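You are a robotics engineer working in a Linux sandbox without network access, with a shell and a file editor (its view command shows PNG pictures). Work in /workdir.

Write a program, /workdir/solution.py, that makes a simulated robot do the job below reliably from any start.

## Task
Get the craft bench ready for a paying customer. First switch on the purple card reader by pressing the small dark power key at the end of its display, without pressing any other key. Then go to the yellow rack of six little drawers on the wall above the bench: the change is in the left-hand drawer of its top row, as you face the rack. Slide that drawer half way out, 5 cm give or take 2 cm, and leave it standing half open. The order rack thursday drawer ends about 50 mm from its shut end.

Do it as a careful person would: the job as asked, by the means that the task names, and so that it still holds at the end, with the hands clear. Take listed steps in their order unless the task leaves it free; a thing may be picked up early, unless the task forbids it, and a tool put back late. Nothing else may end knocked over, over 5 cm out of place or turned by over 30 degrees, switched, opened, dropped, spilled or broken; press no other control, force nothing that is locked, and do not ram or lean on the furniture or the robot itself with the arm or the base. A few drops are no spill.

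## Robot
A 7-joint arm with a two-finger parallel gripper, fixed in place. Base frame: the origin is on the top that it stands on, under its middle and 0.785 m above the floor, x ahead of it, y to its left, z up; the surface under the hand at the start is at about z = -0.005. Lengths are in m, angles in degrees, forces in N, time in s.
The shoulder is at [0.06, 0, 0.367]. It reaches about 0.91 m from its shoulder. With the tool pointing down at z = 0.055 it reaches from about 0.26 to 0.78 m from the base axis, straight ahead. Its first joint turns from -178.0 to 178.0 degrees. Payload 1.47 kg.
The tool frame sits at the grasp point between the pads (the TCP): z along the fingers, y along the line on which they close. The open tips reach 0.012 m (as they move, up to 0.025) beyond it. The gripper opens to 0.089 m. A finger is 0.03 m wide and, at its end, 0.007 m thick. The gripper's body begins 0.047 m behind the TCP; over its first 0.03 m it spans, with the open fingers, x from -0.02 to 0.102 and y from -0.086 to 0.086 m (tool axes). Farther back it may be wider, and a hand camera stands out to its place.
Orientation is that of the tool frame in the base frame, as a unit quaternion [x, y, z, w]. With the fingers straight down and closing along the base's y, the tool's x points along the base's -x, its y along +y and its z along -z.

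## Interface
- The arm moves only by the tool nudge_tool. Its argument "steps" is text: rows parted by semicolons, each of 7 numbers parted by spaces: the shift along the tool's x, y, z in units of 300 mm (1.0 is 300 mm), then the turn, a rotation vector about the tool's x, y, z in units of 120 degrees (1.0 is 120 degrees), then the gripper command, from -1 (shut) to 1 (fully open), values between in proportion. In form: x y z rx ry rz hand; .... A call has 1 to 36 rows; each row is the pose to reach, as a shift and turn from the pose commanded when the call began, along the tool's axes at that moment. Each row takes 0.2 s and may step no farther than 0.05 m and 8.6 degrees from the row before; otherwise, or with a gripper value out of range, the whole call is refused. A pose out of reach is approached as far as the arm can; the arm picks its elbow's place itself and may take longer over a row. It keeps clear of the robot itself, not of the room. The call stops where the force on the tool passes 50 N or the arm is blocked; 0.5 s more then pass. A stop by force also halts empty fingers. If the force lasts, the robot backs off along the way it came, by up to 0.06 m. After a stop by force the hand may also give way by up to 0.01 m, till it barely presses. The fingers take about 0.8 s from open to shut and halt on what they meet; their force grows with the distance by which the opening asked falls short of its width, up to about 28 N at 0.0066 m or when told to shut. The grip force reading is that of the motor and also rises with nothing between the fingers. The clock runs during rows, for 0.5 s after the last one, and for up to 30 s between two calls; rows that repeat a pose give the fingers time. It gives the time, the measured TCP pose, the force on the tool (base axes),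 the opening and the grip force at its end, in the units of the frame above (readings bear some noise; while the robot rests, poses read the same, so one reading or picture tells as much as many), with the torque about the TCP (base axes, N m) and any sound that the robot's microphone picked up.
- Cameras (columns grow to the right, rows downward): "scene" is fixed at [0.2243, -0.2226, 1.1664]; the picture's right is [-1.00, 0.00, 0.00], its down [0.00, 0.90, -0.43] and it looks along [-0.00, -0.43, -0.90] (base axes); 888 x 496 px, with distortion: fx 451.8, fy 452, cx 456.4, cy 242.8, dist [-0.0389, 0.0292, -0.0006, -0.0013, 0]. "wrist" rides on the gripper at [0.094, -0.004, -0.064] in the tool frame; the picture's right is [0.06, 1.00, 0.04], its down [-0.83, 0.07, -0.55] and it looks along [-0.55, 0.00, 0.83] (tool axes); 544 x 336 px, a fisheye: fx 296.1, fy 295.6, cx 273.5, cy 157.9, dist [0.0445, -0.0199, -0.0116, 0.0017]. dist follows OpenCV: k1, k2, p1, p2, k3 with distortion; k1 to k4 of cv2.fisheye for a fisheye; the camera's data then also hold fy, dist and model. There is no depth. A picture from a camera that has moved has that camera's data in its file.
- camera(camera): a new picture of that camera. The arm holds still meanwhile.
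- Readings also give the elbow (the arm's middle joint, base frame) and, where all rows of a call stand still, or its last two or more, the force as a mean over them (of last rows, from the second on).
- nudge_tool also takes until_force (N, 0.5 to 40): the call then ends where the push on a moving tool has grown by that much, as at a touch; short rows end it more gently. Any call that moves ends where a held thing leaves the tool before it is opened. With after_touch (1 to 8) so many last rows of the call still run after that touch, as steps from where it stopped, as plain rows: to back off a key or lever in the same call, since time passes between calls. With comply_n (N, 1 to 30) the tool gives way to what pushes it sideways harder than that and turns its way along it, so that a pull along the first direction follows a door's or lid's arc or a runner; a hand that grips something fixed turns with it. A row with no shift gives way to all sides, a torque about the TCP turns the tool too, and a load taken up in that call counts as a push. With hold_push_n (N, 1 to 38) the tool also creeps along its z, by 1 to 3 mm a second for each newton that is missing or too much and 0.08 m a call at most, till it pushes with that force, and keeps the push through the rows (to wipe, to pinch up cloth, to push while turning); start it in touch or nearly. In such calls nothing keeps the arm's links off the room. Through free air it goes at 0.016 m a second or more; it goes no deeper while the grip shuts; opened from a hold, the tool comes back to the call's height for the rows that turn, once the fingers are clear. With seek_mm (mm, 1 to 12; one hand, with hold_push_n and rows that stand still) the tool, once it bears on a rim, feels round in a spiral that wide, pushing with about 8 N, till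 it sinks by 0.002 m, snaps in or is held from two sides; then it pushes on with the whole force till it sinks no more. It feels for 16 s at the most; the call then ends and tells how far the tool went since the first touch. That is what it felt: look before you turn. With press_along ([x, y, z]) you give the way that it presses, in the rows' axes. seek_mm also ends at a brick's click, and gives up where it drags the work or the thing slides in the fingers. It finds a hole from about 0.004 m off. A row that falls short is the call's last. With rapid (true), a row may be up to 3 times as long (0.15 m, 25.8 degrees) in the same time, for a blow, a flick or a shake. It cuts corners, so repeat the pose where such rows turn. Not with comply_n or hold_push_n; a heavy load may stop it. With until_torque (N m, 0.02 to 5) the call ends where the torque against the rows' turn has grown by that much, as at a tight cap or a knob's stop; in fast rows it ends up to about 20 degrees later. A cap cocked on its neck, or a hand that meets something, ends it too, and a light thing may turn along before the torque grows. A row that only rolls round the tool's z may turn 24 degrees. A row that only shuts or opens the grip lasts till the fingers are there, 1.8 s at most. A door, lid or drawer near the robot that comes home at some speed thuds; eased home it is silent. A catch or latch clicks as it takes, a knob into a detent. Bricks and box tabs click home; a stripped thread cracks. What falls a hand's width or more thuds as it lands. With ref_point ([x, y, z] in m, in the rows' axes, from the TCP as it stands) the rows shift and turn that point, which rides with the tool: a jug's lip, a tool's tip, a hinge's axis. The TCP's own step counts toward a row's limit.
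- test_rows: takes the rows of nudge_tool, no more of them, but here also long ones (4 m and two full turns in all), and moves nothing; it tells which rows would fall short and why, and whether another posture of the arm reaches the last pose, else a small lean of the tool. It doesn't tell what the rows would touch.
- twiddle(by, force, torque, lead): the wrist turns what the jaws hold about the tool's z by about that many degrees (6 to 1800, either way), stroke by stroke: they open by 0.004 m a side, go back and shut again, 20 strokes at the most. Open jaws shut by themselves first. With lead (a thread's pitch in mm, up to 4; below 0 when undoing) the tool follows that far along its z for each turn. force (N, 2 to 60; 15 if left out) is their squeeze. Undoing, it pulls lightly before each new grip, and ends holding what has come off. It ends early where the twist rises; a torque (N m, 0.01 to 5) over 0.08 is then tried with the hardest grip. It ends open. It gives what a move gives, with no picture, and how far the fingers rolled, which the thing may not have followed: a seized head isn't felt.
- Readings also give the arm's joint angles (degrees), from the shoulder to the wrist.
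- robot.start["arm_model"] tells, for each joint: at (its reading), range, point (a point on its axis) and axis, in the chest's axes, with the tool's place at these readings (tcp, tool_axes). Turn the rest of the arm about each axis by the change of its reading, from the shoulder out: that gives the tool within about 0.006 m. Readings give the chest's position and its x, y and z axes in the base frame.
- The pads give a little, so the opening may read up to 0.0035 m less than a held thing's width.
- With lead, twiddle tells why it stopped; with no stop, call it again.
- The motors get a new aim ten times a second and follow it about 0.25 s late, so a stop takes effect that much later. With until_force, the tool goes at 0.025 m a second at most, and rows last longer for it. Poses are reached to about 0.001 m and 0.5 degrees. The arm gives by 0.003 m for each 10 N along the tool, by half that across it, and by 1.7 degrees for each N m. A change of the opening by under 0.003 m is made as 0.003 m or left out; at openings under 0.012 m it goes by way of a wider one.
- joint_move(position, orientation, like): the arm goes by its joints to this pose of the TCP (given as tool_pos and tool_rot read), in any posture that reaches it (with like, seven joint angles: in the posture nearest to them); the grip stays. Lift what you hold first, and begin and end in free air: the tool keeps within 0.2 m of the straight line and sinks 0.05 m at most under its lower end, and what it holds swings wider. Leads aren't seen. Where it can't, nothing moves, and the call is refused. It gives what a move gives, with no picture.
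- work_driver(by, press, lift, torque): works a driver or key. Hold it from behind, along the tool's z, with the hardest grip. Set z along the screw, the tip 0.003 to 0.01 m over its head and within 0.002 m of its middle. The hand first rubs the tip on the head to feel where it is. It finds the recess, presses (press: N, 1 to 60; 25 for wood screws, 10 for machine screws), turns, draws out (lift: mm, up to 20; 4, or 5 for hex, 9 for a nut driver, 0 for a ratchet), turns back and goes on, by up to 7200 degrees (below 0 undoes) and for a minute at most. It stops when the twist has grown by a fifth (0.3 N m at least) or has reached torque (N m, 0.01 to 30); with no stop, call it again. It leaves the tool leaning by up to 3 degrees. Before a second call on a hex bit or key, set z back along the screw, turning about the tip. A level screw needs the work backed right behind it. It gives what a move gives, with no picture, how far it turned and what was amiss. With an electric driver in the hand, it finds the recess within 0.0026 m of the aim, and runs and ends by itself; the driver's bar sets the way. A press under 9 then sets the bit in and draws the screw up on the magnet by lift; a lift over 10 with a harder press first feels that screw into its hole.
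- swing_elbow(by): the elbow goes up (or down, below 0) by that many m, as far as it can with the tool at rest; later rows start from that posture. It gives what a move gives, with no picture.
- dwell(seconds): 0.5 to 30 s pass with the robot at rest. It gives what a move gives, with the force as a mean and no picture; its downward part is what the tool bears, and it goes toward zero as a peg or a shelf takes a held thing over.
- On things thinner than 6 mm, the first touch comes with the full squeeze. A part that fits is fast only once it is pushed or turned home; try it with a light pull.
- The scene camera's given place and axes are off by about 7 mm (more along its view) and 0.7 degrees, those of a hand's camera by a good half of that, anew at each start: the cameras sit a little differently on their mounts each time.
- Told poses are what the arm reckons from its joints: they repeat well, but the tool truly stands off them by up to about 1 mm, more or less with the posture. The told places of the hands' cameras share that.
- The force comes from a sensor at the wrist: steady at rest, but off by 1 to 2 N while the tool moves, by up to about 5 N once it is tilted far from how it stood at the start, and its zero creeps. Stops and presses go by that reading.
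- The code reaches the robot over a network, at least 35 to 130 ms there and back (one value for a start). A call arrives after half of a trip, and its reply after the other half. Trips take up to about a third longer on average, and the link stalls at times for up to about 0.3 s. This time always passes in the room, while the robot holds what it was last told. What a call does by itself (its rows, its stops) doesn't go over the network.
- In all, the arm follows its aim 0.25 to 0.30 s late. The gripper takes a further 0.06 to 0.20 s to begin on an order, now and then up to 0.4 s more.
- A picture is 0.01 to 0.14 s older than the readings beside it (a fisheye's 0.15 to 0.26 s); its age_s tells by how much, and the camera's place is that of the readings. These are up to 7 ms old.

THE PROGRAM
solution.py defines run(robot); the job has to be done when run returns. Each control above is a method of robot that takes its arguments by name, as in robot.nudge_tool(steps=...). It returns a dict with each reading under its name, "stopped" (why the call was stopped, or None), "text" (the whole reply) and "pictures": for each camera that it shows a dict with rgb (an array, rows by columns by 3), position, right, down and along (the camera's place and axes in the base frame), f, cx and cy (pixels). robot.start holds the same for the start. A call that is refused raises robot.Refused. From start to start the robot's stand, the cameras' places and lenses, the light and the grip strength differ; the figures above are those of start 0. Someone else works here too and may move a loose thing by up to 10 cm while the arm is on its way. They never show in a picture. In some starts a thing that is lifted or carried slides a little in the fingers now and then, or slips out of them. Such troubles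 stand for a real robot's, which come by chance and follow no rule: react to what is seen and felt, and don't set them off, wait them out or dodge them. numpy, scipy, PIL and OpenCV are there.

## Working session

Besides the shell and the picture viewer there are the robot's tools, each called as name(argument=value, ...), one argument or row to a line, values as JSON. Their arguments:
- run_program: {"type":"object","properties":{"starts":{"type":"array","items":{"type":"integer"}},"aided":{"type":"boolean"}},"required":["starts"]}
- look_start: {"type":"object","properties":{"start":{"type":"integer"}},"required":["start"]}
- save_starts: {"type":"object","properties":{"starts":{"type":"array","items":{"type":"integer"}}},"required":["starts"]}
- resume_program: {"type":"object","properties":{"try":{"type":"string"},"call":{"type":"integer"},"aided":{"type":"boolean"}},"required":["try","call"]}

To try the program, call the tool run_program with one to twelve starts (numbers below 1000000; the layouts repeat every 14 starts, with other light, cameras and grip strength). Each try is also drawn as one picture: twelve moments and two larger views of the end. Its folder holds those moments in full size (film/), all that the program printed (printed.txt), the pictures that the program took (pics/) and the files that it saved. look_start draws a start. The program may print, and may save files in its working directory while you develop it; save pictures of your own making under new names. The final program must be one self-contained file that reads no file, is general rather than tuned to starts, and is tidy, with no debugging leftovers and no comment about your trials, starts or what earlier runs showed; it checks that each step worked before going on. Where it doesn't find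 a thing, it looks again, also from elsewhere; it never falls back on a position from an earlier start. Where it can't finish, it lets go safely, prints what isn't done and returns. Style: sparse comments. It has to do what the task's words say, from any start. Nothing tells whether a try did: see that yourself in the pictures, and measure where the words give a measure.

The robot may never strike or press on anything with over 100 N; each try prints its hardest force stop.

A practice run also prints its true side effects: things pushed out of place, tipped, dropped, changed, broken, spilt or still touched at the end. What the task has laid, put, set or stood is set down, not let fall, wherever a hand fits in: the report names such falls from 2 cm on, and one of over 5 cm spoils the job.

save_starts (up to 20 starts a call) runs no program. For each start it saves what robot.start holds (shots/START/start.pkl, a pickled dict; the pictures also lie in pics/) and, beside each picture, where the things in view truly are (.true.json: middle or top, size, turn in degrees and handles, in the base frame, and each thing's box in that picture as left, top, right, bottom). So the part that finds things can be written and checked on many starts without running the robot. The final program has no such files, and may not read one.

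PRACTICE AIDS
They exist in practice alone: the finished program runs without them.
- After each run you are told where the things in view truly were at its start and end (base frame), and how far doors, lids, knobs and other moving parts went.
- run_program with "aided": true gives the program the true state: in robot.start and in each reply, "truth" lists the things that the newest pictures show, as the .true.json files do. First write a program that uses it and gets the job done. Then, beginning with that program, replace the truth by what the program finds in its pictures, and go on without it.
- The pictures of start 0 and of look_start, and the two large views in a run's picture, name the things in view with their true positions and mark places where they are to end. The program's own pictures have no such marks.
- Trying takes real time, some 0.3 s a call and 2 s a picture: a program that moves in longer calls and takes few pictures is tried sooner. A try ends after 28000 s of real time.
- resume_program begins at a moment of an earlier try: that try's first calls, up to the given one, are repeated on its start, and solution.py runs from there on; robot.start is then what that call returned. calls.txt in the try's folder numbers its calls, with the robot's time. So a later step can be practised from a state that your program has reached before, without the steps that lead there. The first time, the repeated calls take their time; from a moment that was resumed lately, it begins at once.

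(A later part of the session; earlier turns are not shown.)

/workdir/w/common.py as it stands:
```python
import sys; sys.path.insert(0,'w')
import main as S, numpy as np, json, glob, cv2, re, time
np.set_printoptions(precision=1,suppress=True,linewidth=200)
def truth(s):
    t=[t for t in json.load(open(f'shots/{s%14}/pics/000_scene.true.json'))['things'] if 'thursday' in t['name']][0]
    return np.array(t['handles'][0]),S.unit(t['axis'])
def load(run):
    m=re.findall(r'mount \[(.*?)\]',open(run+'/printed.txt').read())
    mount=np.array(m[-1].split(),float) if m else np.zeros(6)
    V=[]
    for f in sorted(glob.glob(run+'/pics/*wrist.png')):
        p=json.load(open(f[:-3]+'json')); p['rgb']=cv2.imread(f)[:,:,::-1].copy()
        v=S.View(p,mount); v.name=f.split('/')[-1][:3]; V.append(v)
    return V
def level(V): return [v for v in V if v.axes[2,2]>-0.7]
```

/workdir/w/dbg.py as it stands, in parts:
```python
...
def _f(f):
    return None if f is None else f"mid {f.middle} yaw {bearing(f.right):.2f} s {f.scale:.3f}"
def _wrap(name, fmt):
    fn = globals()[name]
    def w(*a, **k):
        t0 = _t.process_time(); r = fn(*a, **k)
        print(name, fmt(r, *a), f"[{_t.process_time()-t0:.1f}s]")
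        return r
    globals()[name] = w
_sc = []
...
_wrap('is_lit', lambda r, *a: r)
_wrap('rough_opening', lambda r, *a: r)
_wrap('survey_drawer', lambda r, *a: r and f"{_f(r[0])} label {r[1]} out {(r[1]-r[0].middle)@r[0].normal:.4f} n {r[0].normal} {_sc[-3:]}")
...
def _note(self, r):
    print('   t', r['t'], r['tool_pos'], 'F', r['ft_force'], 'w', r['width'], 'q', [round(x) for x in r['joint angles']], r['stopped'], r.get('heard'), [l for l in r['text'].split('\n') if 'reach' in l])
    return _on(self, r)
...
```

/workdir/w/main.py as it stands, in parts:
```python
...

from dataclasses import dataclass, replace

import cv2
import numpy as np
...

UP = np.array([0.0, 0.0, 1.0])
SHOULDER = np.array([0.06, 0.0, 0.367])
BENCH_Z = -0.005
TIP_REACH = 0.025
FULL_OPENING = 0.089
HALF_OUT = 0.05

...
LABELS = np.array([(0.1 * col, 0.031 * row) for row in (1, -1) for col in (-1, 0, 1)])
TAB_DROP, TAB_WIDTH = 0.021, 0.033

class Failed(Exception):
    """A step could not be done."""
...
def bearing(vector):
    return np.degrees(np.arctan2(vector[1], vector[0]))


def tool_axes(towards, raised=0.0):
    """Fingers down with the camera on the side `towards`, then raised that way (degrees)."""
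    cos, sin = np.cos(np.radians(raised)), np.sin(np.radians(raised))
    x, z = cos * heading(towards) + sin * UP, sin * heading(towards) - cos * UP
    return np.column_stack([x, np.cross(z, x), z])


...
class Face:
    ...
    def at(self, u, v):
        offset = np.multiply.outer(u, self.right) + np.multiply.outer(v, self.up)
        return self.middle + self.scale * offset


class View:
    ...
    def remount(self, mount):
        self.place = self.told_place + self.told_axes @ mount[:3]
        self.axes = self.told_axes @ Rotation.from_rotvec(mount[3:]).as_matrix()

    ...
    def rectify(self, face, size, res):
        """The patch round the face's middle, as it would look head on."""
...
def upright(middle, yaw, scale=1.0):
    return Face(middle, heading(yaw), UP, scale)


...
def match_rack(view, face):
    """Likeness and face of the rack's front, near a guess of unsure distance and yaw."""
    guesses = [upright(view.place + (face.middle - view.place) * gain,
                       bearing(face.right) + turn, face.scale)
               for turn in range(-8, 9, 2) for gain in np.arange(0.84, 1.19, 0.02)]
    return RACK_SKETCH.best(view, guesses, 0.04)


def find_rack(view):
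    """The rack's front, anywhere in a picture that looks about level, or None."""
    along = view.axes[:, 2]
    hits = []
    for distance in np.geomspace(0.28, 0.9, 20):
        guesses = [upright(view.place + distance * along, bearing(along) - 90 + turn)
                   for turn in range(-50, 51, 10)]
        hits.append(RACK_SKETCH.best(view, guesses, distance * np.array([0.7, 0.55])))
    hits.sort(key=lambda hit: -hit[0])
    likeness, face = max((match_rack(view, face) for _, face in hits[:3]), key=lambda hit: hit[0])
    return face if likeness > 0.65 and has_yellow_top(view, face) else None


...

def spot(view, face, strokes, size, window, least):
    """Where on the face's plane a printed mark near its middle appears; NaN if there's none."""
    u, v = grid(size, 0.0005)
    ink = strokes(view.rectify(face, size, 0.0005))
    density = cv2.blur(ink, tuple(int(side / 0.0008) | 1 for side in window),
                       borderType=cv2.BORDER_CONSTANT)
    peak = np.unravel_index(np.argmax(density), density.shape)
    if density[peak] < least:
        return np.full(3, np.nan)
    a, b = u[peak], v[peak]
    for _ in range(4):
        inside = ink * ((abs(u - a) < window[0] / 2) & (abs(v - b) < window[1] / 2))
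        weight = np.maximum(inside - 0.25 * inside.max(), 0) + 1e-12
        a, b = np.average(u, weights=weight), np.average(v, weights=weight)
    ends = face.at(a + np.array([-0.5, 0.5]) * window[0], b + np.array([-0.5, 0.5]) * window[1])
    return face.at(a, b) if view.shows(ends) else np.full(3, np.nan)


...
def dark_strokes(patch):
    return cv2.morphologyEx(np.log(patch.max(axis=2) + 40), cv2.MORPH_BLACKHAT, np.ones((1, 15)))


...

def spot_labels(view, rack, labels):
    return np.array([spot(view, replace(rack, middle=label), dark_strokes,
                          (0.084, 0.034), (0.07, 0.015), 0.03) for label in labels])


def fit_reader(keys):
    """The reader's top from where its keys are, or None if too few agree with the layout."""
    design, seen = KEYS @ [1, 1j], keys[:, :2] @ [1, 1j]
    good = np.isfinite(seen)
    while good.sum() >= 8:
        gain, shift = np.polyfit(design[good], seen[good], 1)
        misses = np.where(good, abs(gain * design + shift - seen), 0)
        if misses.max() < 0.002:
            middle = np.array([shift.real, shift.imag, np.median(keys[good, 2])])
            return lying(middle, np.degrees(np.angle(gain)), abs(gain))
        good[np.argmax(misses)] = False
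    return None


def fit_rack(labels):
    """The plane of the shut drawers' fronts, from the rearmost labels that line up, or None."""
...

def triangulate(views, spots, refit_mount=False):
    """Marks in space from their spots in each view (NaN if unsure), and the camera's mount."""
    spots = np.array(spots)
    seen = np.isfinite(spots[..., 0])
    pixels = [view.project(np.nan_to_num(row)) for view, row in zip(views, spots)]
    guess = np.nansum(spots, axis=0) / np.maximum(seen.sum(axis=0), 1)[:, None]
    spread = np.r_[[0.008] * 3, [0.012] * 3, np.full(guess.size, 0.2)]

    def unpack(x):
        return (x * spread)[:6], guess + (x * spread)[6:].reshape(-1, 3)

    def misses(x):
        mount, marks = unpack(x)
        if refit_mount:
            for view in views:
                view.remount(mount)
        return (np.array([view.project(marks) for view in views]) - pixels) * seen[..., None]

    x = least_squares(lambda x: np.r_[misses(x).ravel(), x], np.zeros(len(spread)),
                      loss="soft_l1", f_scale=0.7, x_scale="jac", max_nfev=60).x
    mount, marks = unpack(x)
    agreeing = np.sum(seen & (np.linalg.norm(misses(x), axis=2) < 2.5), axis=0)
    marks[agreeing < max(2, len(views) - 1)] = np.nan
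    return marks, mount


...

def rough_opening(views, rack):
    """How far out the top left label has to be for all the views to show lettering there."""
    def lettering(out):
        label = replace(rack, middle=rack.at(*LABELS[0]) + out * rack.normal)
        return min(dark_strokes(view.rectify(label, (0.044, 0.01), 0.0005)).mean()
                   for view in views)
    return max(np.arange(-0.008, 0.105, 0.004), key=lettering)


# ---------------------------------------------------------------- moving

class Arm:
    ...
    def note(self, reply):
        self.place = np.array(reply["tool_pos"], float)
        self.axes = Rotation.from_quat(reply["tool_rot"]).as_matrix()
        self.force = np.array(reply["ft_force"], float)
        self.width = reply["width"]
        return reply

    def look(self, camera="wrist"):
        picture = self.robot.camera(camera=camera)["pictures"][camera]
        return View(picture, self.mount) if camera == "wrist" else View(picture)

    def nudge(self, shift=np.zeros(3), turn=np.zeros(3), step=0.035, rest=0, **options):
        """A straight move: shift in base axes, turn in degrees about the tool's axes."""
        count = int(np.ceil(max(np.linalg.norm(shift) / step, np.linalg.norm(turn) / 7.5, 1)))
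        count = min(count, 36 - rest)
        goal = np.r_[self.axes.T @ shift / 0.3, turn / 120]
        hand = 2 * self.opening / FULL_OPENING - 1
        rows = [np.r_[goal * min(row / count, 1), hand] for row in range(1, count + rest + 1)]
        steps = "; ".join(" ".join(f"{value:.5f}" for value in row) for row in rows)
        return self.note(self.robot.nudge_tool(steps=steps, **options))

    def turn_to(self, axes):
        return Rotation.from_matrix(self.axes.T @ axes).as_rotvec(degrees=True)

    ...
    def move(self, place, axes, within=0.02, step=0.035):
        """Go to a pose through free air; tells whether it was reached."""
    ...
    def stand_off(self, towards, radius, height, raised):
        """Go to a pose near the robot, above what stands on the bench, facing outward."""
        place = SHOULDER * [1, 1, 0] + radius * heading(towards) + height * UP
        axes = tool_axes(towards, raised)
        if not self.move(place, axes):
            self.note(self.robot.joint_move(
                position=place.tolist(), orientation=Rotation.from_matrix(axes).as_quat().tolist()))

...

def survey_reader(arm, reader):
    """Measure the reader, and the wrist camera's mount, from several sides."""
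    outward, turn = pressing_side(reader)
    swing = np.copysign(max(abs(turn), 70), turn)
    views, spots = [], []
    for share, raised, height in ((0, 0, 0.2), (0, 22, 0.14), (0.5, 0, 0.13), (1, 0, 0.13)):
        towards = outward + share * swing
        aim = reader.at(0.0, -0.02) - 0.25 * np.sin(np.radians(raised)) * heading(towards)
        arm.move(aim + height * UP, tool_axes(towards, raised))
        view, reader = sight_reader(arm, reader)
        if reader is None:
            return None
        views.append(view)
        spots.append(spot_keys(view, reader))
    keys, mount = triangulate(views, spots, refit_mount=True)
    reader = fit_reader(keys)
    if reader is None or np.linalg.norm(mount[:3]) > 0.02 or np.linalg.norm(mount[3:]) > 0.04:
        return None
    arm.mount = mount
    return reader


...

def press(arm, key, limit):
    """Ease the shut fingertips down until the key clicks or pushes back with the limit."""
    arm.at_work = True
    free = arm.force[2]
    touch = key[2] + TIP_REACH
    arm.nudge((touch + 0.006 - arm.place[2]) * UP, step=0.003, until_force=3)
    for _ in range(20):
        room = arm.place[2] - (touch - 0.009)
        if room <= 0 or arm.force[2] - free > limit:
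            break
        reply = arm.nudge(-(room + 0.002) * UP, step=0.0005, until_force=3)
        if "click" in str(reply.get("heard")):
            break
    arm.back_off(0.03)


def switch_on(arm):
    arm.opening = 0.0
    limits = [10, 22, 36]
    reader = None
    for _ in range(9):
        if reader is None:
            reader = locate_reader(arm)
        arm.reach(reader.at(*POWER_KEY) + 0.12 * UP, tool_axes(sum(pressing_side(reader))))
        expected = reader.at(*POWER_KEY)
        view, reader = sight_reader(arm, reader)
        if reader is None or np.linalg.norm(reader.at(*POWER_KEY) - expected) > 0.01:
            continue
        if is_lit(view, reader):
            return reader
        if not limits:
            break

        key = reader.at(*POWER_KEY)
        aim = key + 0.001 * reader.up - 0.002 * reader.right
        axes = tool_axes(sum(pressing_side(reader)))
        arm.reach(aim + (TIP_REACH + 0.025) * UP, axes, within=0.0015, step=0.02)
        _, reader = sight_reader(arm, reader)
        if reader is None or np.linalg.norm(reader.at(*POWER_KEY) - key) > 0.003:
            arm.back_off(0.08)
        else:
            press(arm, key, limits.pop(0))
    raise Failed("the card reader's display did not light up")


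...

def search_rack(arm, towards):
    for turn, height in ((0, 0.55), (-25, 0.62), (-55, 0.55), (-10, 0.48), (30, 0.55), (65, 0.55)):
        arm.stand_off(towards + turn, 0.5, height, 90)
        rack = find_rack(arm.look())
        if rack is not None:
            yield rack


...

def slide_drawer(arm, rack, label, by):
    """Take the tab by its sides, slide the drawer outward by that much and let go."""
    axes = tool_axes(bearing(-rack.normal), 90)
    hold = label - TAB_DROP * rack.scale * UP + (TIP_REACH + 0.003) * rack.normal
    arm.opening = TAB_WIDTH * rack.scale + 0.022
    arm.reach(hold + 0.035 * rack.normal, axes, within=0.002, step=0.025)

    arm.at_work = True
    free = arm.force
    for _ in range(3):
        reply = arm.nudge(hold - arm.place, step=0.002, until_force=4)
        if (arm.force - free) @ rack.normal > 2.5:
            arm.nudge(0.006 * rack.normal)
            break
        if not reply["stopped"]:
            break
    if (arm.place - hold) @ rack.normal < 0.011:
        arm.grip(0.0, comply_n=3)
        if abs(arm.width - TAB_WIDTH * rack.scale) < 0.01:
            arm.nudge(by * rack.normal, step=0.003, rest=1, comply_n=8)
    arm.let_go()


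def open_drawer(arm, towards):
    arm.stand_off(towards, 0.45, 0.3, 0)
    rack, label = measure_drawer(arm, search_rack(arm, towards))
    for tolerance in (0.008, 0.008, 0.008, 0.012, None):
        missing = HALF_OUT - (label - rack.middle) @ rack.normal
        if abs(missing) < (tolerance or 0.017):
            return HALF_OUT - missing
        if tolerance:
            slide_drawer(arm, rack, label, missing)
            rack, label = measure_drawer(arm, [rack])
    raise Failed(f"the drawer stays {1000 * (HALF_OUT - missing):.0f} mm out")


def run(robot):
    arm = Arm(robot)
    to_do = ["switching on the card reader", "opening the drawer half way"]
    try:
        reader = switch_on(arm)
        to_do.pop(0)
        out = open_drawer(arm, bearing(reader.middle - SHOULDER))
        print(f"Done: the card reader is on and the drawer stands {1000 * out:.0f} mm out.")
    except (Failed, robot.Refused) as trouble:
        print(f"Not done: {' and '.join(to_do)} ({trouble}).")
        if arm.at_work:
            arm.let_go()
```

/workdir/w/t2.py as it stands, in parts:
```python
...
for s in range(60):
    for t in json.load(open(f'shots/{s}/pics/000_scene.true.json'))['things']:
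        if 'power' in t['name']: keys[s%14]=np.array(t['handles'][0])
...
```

resume_program(
  try="006_start4",
  call=14,
  aided=true,
)

```text
start 4: the program ran to its end; ended at 84 s after 37 calls; force stops 0; side effects: the hand isn't clear of cardpay power; picture: runs/007_start4/film.png
truly, at the start (base frame, m): card reader power key middle [0.389, -0.422, 0.015], slid to -0.0 (shut 0.0, open 0.002); order rack thursday drawer middle [0.574, -0.689, 0.442], slid to 0.0 (shut 0.0, open 0.101)
truly, at the end (base frame, m): order rack thursday drawer middle [0.574, -0.689, 0.442], slid to 0.0 (shut 0.0, open 0.101); card reader three key middle [0.37, -0.4, 0.015], slid to -0.0 (shut 0.0, open 0.002); card reader two key middle [0.387, -0.375, 0.015], slid to -0.0 (shut 0.0, open 0.002); card reader middle [0.4, -0.384, 0.004], turned -124.0 degrees; card reader six key middle [0.348, -0.385, 0.015], slid to -0.0 (shut 0.0, open 0.002); card reader five key middle [0.364, -0.36, 0.015], slid to -0.0 (shut 0.0, open 0.002); card reader one key middle [0.403, -0.35, 0.015], slid to -0.0 (shut 0.0, open 0.002); card reader nine key middle [0.325, -0.37, 0.015], slid to -0.0 (shut 0.0, open 0.002); card reader four key middle [0.381, -0.335, 0.015], slid to -0.0 (shut 0.0, open 0.002); card reader eight key middle [0.342, -0.345, 0.015], slid to -0.0 (shut 0.0, open 0.002); card reader seven key middle [0.358, -0.32, 0.015], slid to -0.0 (shut 0.0, open 0.002); card reader ok key middle [0.303, -0.355, 0.015], slid to -0.0 (shut 0.0, open 0.002); card reader zero key middle [0.319, -0.33, 0.015], slid to -0.0 (shut 0.0, open 0.002); card reader cancel key middle [0.336, -0.305, 0.015], slid to -0.0 (shut 0.0, open 0.002); gift box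 middle [0.211, -0.517, 0.048], turned 116.0 degrees; gift box lid middle [0.211, -0.517, 0.097], turned 116.0 degrees
truly, parts that move: card reader power key slides from 0 (shut) to 2 (open) mm: -0 at the start, -0 to 1 on the way, -0 at the end; order rack thursday drawer slides from 0 (shut) to 101 (open) mm: 0 at the start, 0 to 0 on the way, 0 at the end; card reader cancel key slides from 0 (shut) to 2 (open) mm: -0 at the start, -0 to -0 on the way, -0 at the end; card reader seven key slides from 0 (shut) to 2 (open) mm: -0 at the start, -0 to -0 on the way, -0 at the end; card reader zero key slides from 0 (shut) to 2 (open) mm: -0 at the start, -0 to -0 on the way, -0 at the end; card reader eight key slides from 0 (shut) to 2 (open) mm: -0 at the start, -0 to -0 on the way, -0 at the end; card reader four key slides from 0 (shut) to 2 (open) mm: -0 at the start, -0 to -0 on the way, -0 at the end; card reader five key slides from 0 (shut) to 2 (open) mm: -0 at the start, -0 to -0 on the way, -0 at the end
1, 41, 9, 111, -12, 28, -100] stopped in row 23: the force on the tool changed by as much as was asked; the commanded pose now lies on the row's line, as far along as the tool got click []
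push5 [0.001] is_lit True [0.0s]
   t 50.0 [0.3912, -0.4192, 0.0502] F [-0.2, -0.1, -0.2] w 0.0 q [-61, 40, 9, 112, -12, 29, -100] None None []
up [-0.0] is_lit True [0.0s]
   t 55.7 [0.3921, -0.4196, 0.0424] F [-0.2, 0.3, 2.9] w 0.0 q [-61, 41, 9, 111, -12, 28, -100] stopped in row 25: the force on the tool changed by as much as was asked; the commanded pose now lies on the row's line, as far along as the tool got click []
push7 [0.0009] is_lit False [0.0s]
   t 56.6 [0.3915, -0.4193, 0.0499] F [0.2, 0.0, 0.0] w 0.0 q [-61, 40, 9, 112, -12, 29, -100] None None []
up [-0.0] is_lit False [0.0s]
   t 62.3 [0.3925, -0.4197, 0.0425] F [-0.4, 0.8, 2.9] w 0.0 q [-61, 41, 9, 111, -12, 28, -100] stopped in row 25: the force on the tool changed by as much as was asked; the commanded pose now lies on the row's line, as far along as the tool got click []
push7 [0.001] is_lit True [0.0s]
   t 63.3 [0.3908, -0.4193, 0.0499] F [0.3, 0.0, -0.1] w 0.0 q [-61, 40, 9, 112, -12, 29, -100] None None []
up [-0.0] is_lit True [0.0s]
   t 68.9 [0.3916, -0.4199, 0.0423] F [-0.9, 0.9, 2.9] w 0.0 q [-61, 41, 9, 112, -12, 28, -100] stopped in row 25: the force on the tool changed by as much as was asked; the commanded pose now lies on the row's line, as far along as the tool got click []
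push7 [0.001] is_lit False [0.0s]
   t 69.9 [0.3913, -0.4196, 0.0497] F [0.0, 0.1, -0.1] w 0.0 q [-61, 40, 9, 112, -12, 29, -100] None None []
up [-0.0] is_lit False [0.0s]
   t 75.6 [0.3919, -0.4199, 0.0424] F [-0.5, 0.6, 2.6] w 0.0 q [-61, 41, 9, 111, -12, 28, -99] stopped in row 25: the force on the tool changed by as much as was asked; the commanded pose now lies on the row's line, as far along as the tool got click []
push7 [0.0009] is_lit True [0.0s]
   t 76.5 [0.3917, -0.4195, 0.0493] F [0.0, -0.1, -0.3] w 0.0 q [-61, 40, 9, 112, -12, 29, -100] None None []
up [-0.0] is_lit True [0.0s]
   t 82.7 [0.3926, -0.4201, 0.0422] F [-0.6, 0.7, 2.7] w 0.0 q [-61, 41, 9, 111, -12, 28, -99] stopped in row 27: the force on the tool changed by as much as was asked; the commanded pose now lies on the row's line, as far along as the tool got click []
push14 [0.001] is_lit False [0.0s]
   t 83.8 [0.3909, -0.4195, 0.0501] F [-0.1, 0.1, -0.1] w 0.0 q [-61, 40, 9, 112, -12, 29, -100] None None []
up [-0.0] is_lit False [0.0s]
```

```bash
cd /workdir; head -15 runs/007_start4/printed.txt | sed 's/the force on the tool.*tool got//' | cut -c1-150
```

```text
   t 25.8 [0.3917, -0.4189, 0.0711] F [0.0, -0.1, -0.1] w 0.0 q [-62, 37, 10, 113, -11, 31, -100] None None []
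   t 27.8 [0.3917, -0.4201, 0.0509] F [0.1, 0.0, 0.0] w 0.0 q [-61, 40, 9, 112, -12, 29, -100] None None []
   t 32.7 [0.3917, -0.4195, 0.0433] F [-0.4, 0.6, 2.2] w 0.0 q [-61, 41, 9, 112, -12, 28, -100] stopped in row 22:  None []
push3 [0.0003] is_lit True [0.0s]
   t 34.8 [0.3919, -0.4194, 0.0423] F [-0.7, 0.6, 3.1] w 0.0 q [-61, 41, 9, 112, -12, 28, -100] stopped in row 7:  click []
push3 [0.001] is_lit False [0.0s]
   t 35.8 [0.3916, -0.4193, 0.0495] F [0.0, 0.0, -0.1] w 0.0 q [-61, 40, 9, 112, -12, 29, -100] None None []
up [-0.0] is_lit False [0.0s]
   t 40.3 [0.392, -0.4195, 0.0433] F [-0.1, 0.4, 1.9] w 0.0 q [-61, 41, 9, 112, -12, 28, -100] stopped in row 19:  None []
push3 [-0.0] is_lit True [0.0s]
   t 42.6 [0.3918, -0.4196, 0.0425] F [-0.6, 0.5, 2.9] w 0.0 q [-61, 41, 9, 112, -12, 28, -100] stopped in row 8:  click []
push3 [0.001] is_lit False [0.0s]
   t 43.6 [0.3915, -0.4192, 0.0495] F [0.0, -0.1, -0.1] w 0.0 q [-61, 40, 9, 112, -12, 29, -100] None None []
up [-0.0] is_lit False [0.0s]
   t 49.1 [0.392, -0.4196, 0.0422] F [0.0, 1.2, 3.0] w 0.0 q [-61, 41, 9, 111, -12, 28, -100] stopped in row 23:  click []
```

```bash
cd /workdir; python3 - <<'E'
s=open('w/main.py').read()
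def cut(a,b,new):
    global s
    i=s.index(a); j=s.index(b,i); s=s[:i]+new+s[j:]

cut('def spot_labels(','def fit_reader(','''def agreement(views, face):
    """How alike the views show the lettering of a label, supposing it lies on this face."""
    inks = [cv2.GaussianBlur(dark_strokes(view.rectify(face, (0.064, 0.018), 0.0005)), (0, 0), 1.2)
            for view in views]
    inks = [(ink - ink.mean(axis=1, keepdims=True)).ravel() for ink in inks]
    inks = [ink / (np.linalg.norm(ink) + 0.3) for ink in inks]
    return np.mean([a @ b for a, b in combinations(inks, 2)])


def place_label(views, rack, label, farthest):
    """The middle of a drawer's lettering, up to so far before the rack; NaN if unsure."""
    def sharpest(point, outs):
        faces = [replace(rack, middle=point + out * rack.normal) for out in outs]
        return max(faces, key=lambda face: agreement(views, face))

    face = sharpest(rack.at(*label), np.arange(-0.04, farthest, 0.002))
    nearest = min(views, key=lambda view: np.linalg.norm(view.place - face.middle))
    middle = spot(nearest, face, dark_strokes, (0.084, 0.034), (0.07, 0.015), 0.03)
    if np.isnan(middle[0]):
        return middle
    face = sharpest(middle, np.arange(-0.003, 0.0031, 0.0003))
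    return face.middle if agreement(views, face) > 0.45 else np.full(3, np.nan)


''')
s=s.replace('from dataclasses import dataclass, replace\n','from dataclasses import dataclass, replace\nfrom itertools import combinations\n')
cut('def rough_opening(','# ---------------------------------------------------------------- moving','')
s=s.replace('def triangulate(views, spots, refit_mount=False):','def triangulate(views, spots):')
s=s.replace('''        if refit_mount:
            for view in views:
                view.remount(mount)
''','''        for view in views:
            view.remount(mount)
''').replace(', refit_mount=True','')
s=s.replace('likeness > 0.65 and has_yellow','likeness > 0.5 and has_yellow')

cut('    def nudge(self','    def turn_to(','''    def run_rows(self, poses, **options):
        """Go through poses: shifts in base axes, with turns in degrees about the tool's axes."""
        hand = 2 * self.opening / FULL_OPENING - 1
        rows = [np.r_[self.axes.T @ shift / 0.3, turn / 120, hand] for shift, turn in poses]
        steps = "; ".join(" ".join(f"{value:.5f}" for value in row) for row in rows)
        return self.note(self.robot.nudge_tool(steps=steps, **options))

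    def nudge(self, shift=ZERO, turn=ZERO, step=0.035, rest=0, **options):
        count = int(np.ceil(max(np.linalg.norm(shift) / step, np.linalg.norm(turn) / 7.5, 1)))
        shares = np.r_[np.linspace(0, 1, min(count, 36 - rest) + 1)[1:], np.ones(rest)]
        return self.run_rows([(share * shift, share * turn) for share in shares], **options)

''')
s=s.replace('UP = np.array([0.0, 0.0, 1.0])\n','UP = np.array([0.0, 0.0, 1.0])\nZERO = np.zeros(3)\n')

cut('def press(','def switch_on(','''def press(arm, key, force):
    """One push with the shut fingertips and straight off again, as every push toggles."""
    gap = arm.place[2] - TIP_REACH - key[2]
    deepest = gap + 0.008 + GIVE_PER_NEWTON * force
    depths = np.r_[np.linspace(0, gap - 0.005, 8)[1:-1], np.linspace(gap - 0.005, deepest, 28),
                   deepest - 0.015, deepest - 0.04]
    arm.at_work = True
    arm.run_rows([(-depth * UP, ZERO) for depth in depths], until_force=force, after_touch=2)
    arm.at_work = False


''')
s=s.replace('TIP_REACH = 0.025\n','TIP_REACH = 0.025\nGIVE_PER_NEWTON = 0.0003\n')
s=s.replace('limits = [10, 22, 36]','forces = [7, 12, 22, 36]').replace('if not limits','if not forces').replace('limits.pop','forces.pop')

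cut('def search_rack(','def slide_drawer(','''def view_front(arm, rack, lift):
    """Three pictures side by side, the last from straight before the left-hand drawers."""
    axes = tool_axes(bearing(-rack.normal), 90)
    front = rack.at(*LABELS[0]) + 0.2 * rack.normal + lift * UP
    views = []
    for side in (0.15, 0.075, 0.0):
        arm.move(front + side * rack.right, axes)
        views.append(arm.look())
    return views


def survey_rack(views, rack):
    likeness, rack = match_rack(views[1], rack)
    if likeness < 0.4:
        return None
    for _ in range(2):
        if rack is not None:
            rack = fit_rack(np.array([place_label(views, rack, label, 0.05) for label in LABELS]))
    return rack


def locate_rack(arm, towards):
    """The rack's front, looked for from more places if need be, and pictures of it."""
    for turn, height in ((0, 0.55), (-25, 0.62), (-55, 0.55), (-10, 0.48), (30, 0.55), (65, 0.55)):
        arm.stand_off(towards + turn, 0.5, height, 90)
        rough = find_rack(arm.look())
        if rough is None:
            continue
        for lift in (0.0, 0.03):
            views = view_front(arm, rough, lift)
            rack = survey_rack(views, rough)
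            if rack is not None:
                return rack, views
    raise Failed("the yellow rack was not found")


def locate_drawer(arm, rack, views=None):
    """The middle of the top left drawer's label."""
    for lift in (0.0, 0.025, -0.02):
        label = place_label(views or view_front(arm, rack, lift), rack, LABELS[0], 0.11)
        if np.linalg.norm(np.cross(label - rack.at(*LABELS[0]), rack.normal)) < 0.008:
            return label
        views = None
    raise Failed("the top left drawer could not be made out")


''')
cut('def open_drawer(','def run(','''def open_drawer(arm, towards):
    arm.stand_off(towards, 0.45, 0.3, 0)
    rack, views = locate_rack(arm, towards)
    label = locate_drawer(arm, rack, views)
    out = (label - rack.middle) @ rack.normal
    for _ in range(5):
        if abs(HALF_OUT - out) < 0.008:
            break
        slide_drawer(arm, rack, label, HALF_OUT - out)
        label = locate_drawer(arm, rack)
        out = (label - rack.middle) @ rack.normal
    if abs(HALF_OUT - out) > 0.018:
        raise Failed(f"the drawer stays {1000 * out:.0f} mm out")
    return out


''')
open('w/main.py','w').write(s)
d=open('w/dbg.py').read()
i=d.index("_wrap('rough_opening'"); j=d.index('_on = ')
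d=d[:i]+'''_wrap('survey_rack', lambda r, *a: f"{_f(r)} {_sc[-1:]}")
_wrap('locate_drawer', lambda r, arm, rack, *a: f"label {r} out {(r-rack.middle)@rack.normal:.4f}")
'''+d[j:].replace("r['stopped'],","str(r['stopped'])[:70],")
open('w/dbg.py','w').write(d)
E
cat > w/t4.py <<'E'
from common import *
for run in sys.argv[1:]:
    h,n=truth(int(run.split('start')[1])); r=np.cross(S.UP,n); M=np.array([r,n,S.UP])
    c=h+0.1*r-0.016*n-0.01*S.UP
    V=[v for v in level(load(run)) if (v.place-c)@n<0.315]
    for i in range(0,len(V)-2,3):
        vs=V[i:i+3]
        f=S.survey_rack(vs,S.upright(c-0.015*n,S.bearing(r)+3))
        if f is None: print(run,i,None); continue
        L=np.array([S.place_label(vs,f,l,0.11) for l in S.LABELS])
        A=[round(float(S.agreement(vs,S.replace(f,middle=l))),2) if np.isfinite(l[0]) else None for l in L]
        print(run[5:],vs[0].name,'yaw',round(S.bearing(f.right)-S.bearing(r),1),'s %.3f'%f.scale,'lab',M@(L[0]-h)*1000,'grid',M@(f.at(*S.LABELS[0])-h)*1000,'d',(L-f.middle)@f.normal*1000,A)
E
python3 w/t4.py runs/006_start13 runs/006_start4
```

```text
006_start13 031 yaw 0.7 s 0.993 lab [-1.2 -7.8 22. ] grid [ 1.  -7.8 20.9] d [-0.  -0.3  0.   0.3  0.  -0. ] [0.87, 0.85, 0.51, 0.67, 0.79, 0.75]
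006_start13 038 yaw 0.8 s 1.005 lab [-0.6 -8.6 22.4] grid [-1.5 -8.3 21.2] d [-0.3 -0.3 -0.   0.   0.  -0. ] [0.85, 0.87, 0.63, 0.59, 0.74, 0.78]
006_start13 045 yaw 0.7 s 0.983 lab [-0.8 -8.7 22.2] grid [ 1.3 -8.4 21.1] d [-0.3 -0.3  nan  0.3 -0.  -0. ] [0.81, 0.8, None, 0.67, 0.73, 0.68]
006_start13 055 yaw 0.8 s 0.961 lab [-0.2 -9.  21.7] grid [ 5.  -8.8 19.9] d [-0.3 -0.3 -0.3  0.3  0.3 -0. ] [0.77, 0.83, 0.76, 0.78, 0.8, 0.77]
006_start13 070 yaw 0.8 s 0.938 lab [ 1.1 40.9 23. ] grid [ 9.5 -6.9 19.7] d [47.7 -0.   0.   nan -0.   0.3] [0.74, 0.74, 0.67, None, 0.71, 0.62]
006_start4 053 yaw -0.0 s 0.987 lab [ -1.7 -12.1  23.2] grid [  0.1 -12.1  22.6] d [ 0. -0. -0.  0. -0. -0.] [0.79, 0.81, 0.78, 0.73, 0.77, 0.77]
006_start4 068 yaw -0.1 s 0.958 lab [-0.8 36.7 23.1] grid [  5.3 -11.6  22. ] d [48.3  0.   0.3  nan -0.3  0. ] [0.81, 0.83, 0.79, None, 0.77, 0.73]
```

```bash
cd /workdir; cat > w/t5.py <<'E'
from common import *
run=sys.argv[1]
h,n=truth(int(run.split('start')[1])); r=np.cross(S.UP,n); M=np.array([r,n,S.UP])
c=h+0.1*r-0.009*n-0.01*S.UP
V=[v for v in load(run) if v.name in sys.argv[2:]]
f=S.upright(c,S.bearing(r)+0.7)
rows=[]
for l in S.LABELS:
    row=[]
    print(M@(S.place_label(V,f,l,0.1)-c)*1000)
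    for v in V:
        p=v.rectify(S.replace(f,middle=f.at(*l)),(0.1,0.04),0.0005)
        row+= [p,np.repeat(S.dark_strokes(p)[...,None]*400,3,2)]
    rows.append(np.hstack(row))
cv2.imwrite('w/t.png',np.clip(np.vstack(rows),0,255).astype(np.uint8)[:,:,::-1])
E
python3 w/t5.py runs/006_start13 055 057 059
```

```text
[-100.7   -0.2   31.4]
[ 3.1 -1.4 30.5]
[96.2 -2.9 29.2]
[-93.    0.5 -29.6]
[  2.8  -0.9 -29.5]
[ 96.4  -2.3 -32.1]
```

View /workdir/w/t.png

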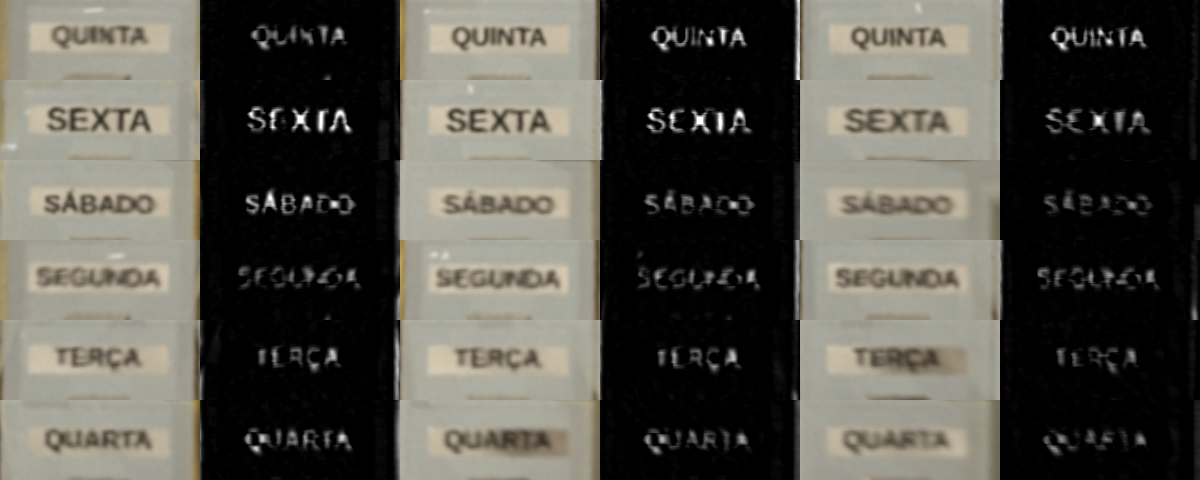

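```bash
cd /workdir; python3 - <<'E'
s=open('w/main.py').read()
s=s.replace('''        weight = np.maximum(inside - 0.25 * inside.max(), 0) + 1e-12
        a, b = np.average(u, weights=weight), np.average(v, weights=weight)
''','''        weight = np.clip(inside / (inside.max() + 1e-9) - 0.22, 1e-9, 0.3)
        a, b = midspan(u[0], weight.sum(axis=0)), midspan(v[:, 0], weight.sum(axis=1))
''')
s=s.replace('''def spot(view''','''def midspan(places, weights):
    """Half way between the two ends of a profile, strays left out."""
    shares = (np.cumsum(weights) - weights / 2) / weights.sum()
    return np.interp([0.04, 0.96], shares, places).mean()


def spot(view''')
s=s.replace('TAB_DROP, TAB_WIDTH = 0.021, 0.033','TAB_DROP, TAB_WIDTH = 0.022, 0.033')
open('w/main.py','w').write(s)
E
python3 w/t4.py runs/006_start13 runs/006_start4; cat w/main.py w/dbg.py > solution.py
cat > w/summ.py <<'E'
from common import *
keys={}
for s in range(60):
    for t in json.load(open(f'shots/{s}/pics/000_scene.true.json'))['things']:
        if 'power' in t['name']: keys[s%14]=np.array(t['handles'][0])
vec=lambda t:np.array(t.replace(',',' ').split(),float)
for run in sys.argv[1:]:
    s=int(run.split('start')[1]); T=open(run+'/printed.txt').read()
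    h,n=truth(s); r=np.cross(S.UP,n); M=np.array([r,n,S.UP])
    k=re.findall(r'sight_reader mid.*key \[(.*?)\]',T)
    lab=re.findall(r'label \[(.*?)\] out (\S+)',T)
    rk=re.findall(r'survey_rack mid .*yaw (\S+) s (\S+) \[(.*?)\]',T)
    sc=[max(vec(x)) for x in re.findall(r'find_reader .*\[(0\.\d+, .*?)\]',T)]
    print(s,'key',(vec(k[-1])-keys[s%14])*1000,'surv',T.count('survey_reader'),'lit',[x[0] for x in re.findall(r'is_lit (\w+)',T)],'None',len(re.findall(r'^\w+ None',T,re.M)),'min',min(sc),
      '| rack',[max(vec(x)).item() for x in re.findall(r'find_rack .*\[(0\.\d+, .*?)\]',T)],[(round(float(y)-float(S.bearing(r)),1),c,l) for y,c,l in rk],M@(vec(lab[0][0])-h)*1000 if lab else None,[o for _,o in lab],T.strip().split('\n')[-1][:8])
E
```

```text
006_start13 031 yaw 0.7 s 1.000 lab [-0.2 -7.9 22. ] grid [-0.3 -7.9 20.9] d [ 0.  -0.  -0.   0.3  0.   0.3] [0.87, 0.85, 0.51, 0.66, 0.8, 0.75]
006_start13 038 yaw 0.8 s 1.005 lab [-0.8 -8.4 22.1] grid [-1.  -8.3 20.7] d [ 0.  -0.3  0.   0.3  0.3  0. ] [0.85, 0.87, 0.63, 0.57, 0.75, 0.78]
006_start13 045 yaw 0.8 s 0.998 lab [-0.6 -8.4 22.2] grid [-0.4 -8.4 21.4] d [ 0.  -0.   nan  0.3  0.  -0. ] [0.81, 0.8, None, 0.66, 0.73, 0.69]
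006_start13 055 yaw 0.9 s 1.000 lab [-1.  -8.9 21.6] grid [-0.6 -8.6 20.6] d [-0.3 -0.3 -0.3  0.3  0.6  0. ] [0.77, 0.84, 0.77, 0.76, 0.8, 0.77]
006_start13 070 yaw 0.7 s 0.994 lab [-0.5 40.9 22.3] grid [-0.6 -7.1 20.7] d [48.   0.  -0.3  nan -0.   0.3] [0.76, 0.75, 0.68, None, 0.72, 0.64]
006_start4 053 yaw 0.0 s 0.995 lab [ -1.4 -12.   23.2] grid [ -1.4 -12.   22.6] d [-0.   0.   0.   0.   0.3  0.3] [0.8, 0.81, 0.78, 0.74, 0.77, 0.77]
006_start4 068 yaw -0.3 s 0.992 lab [-1.2 36.4 22.7] grid [ -1.  -12.2  22.6] d [48.6  0.3 -0.   nan  0.   0. ] [0.82, 0.83, 0.79, None, 0.76, 0.74]
```

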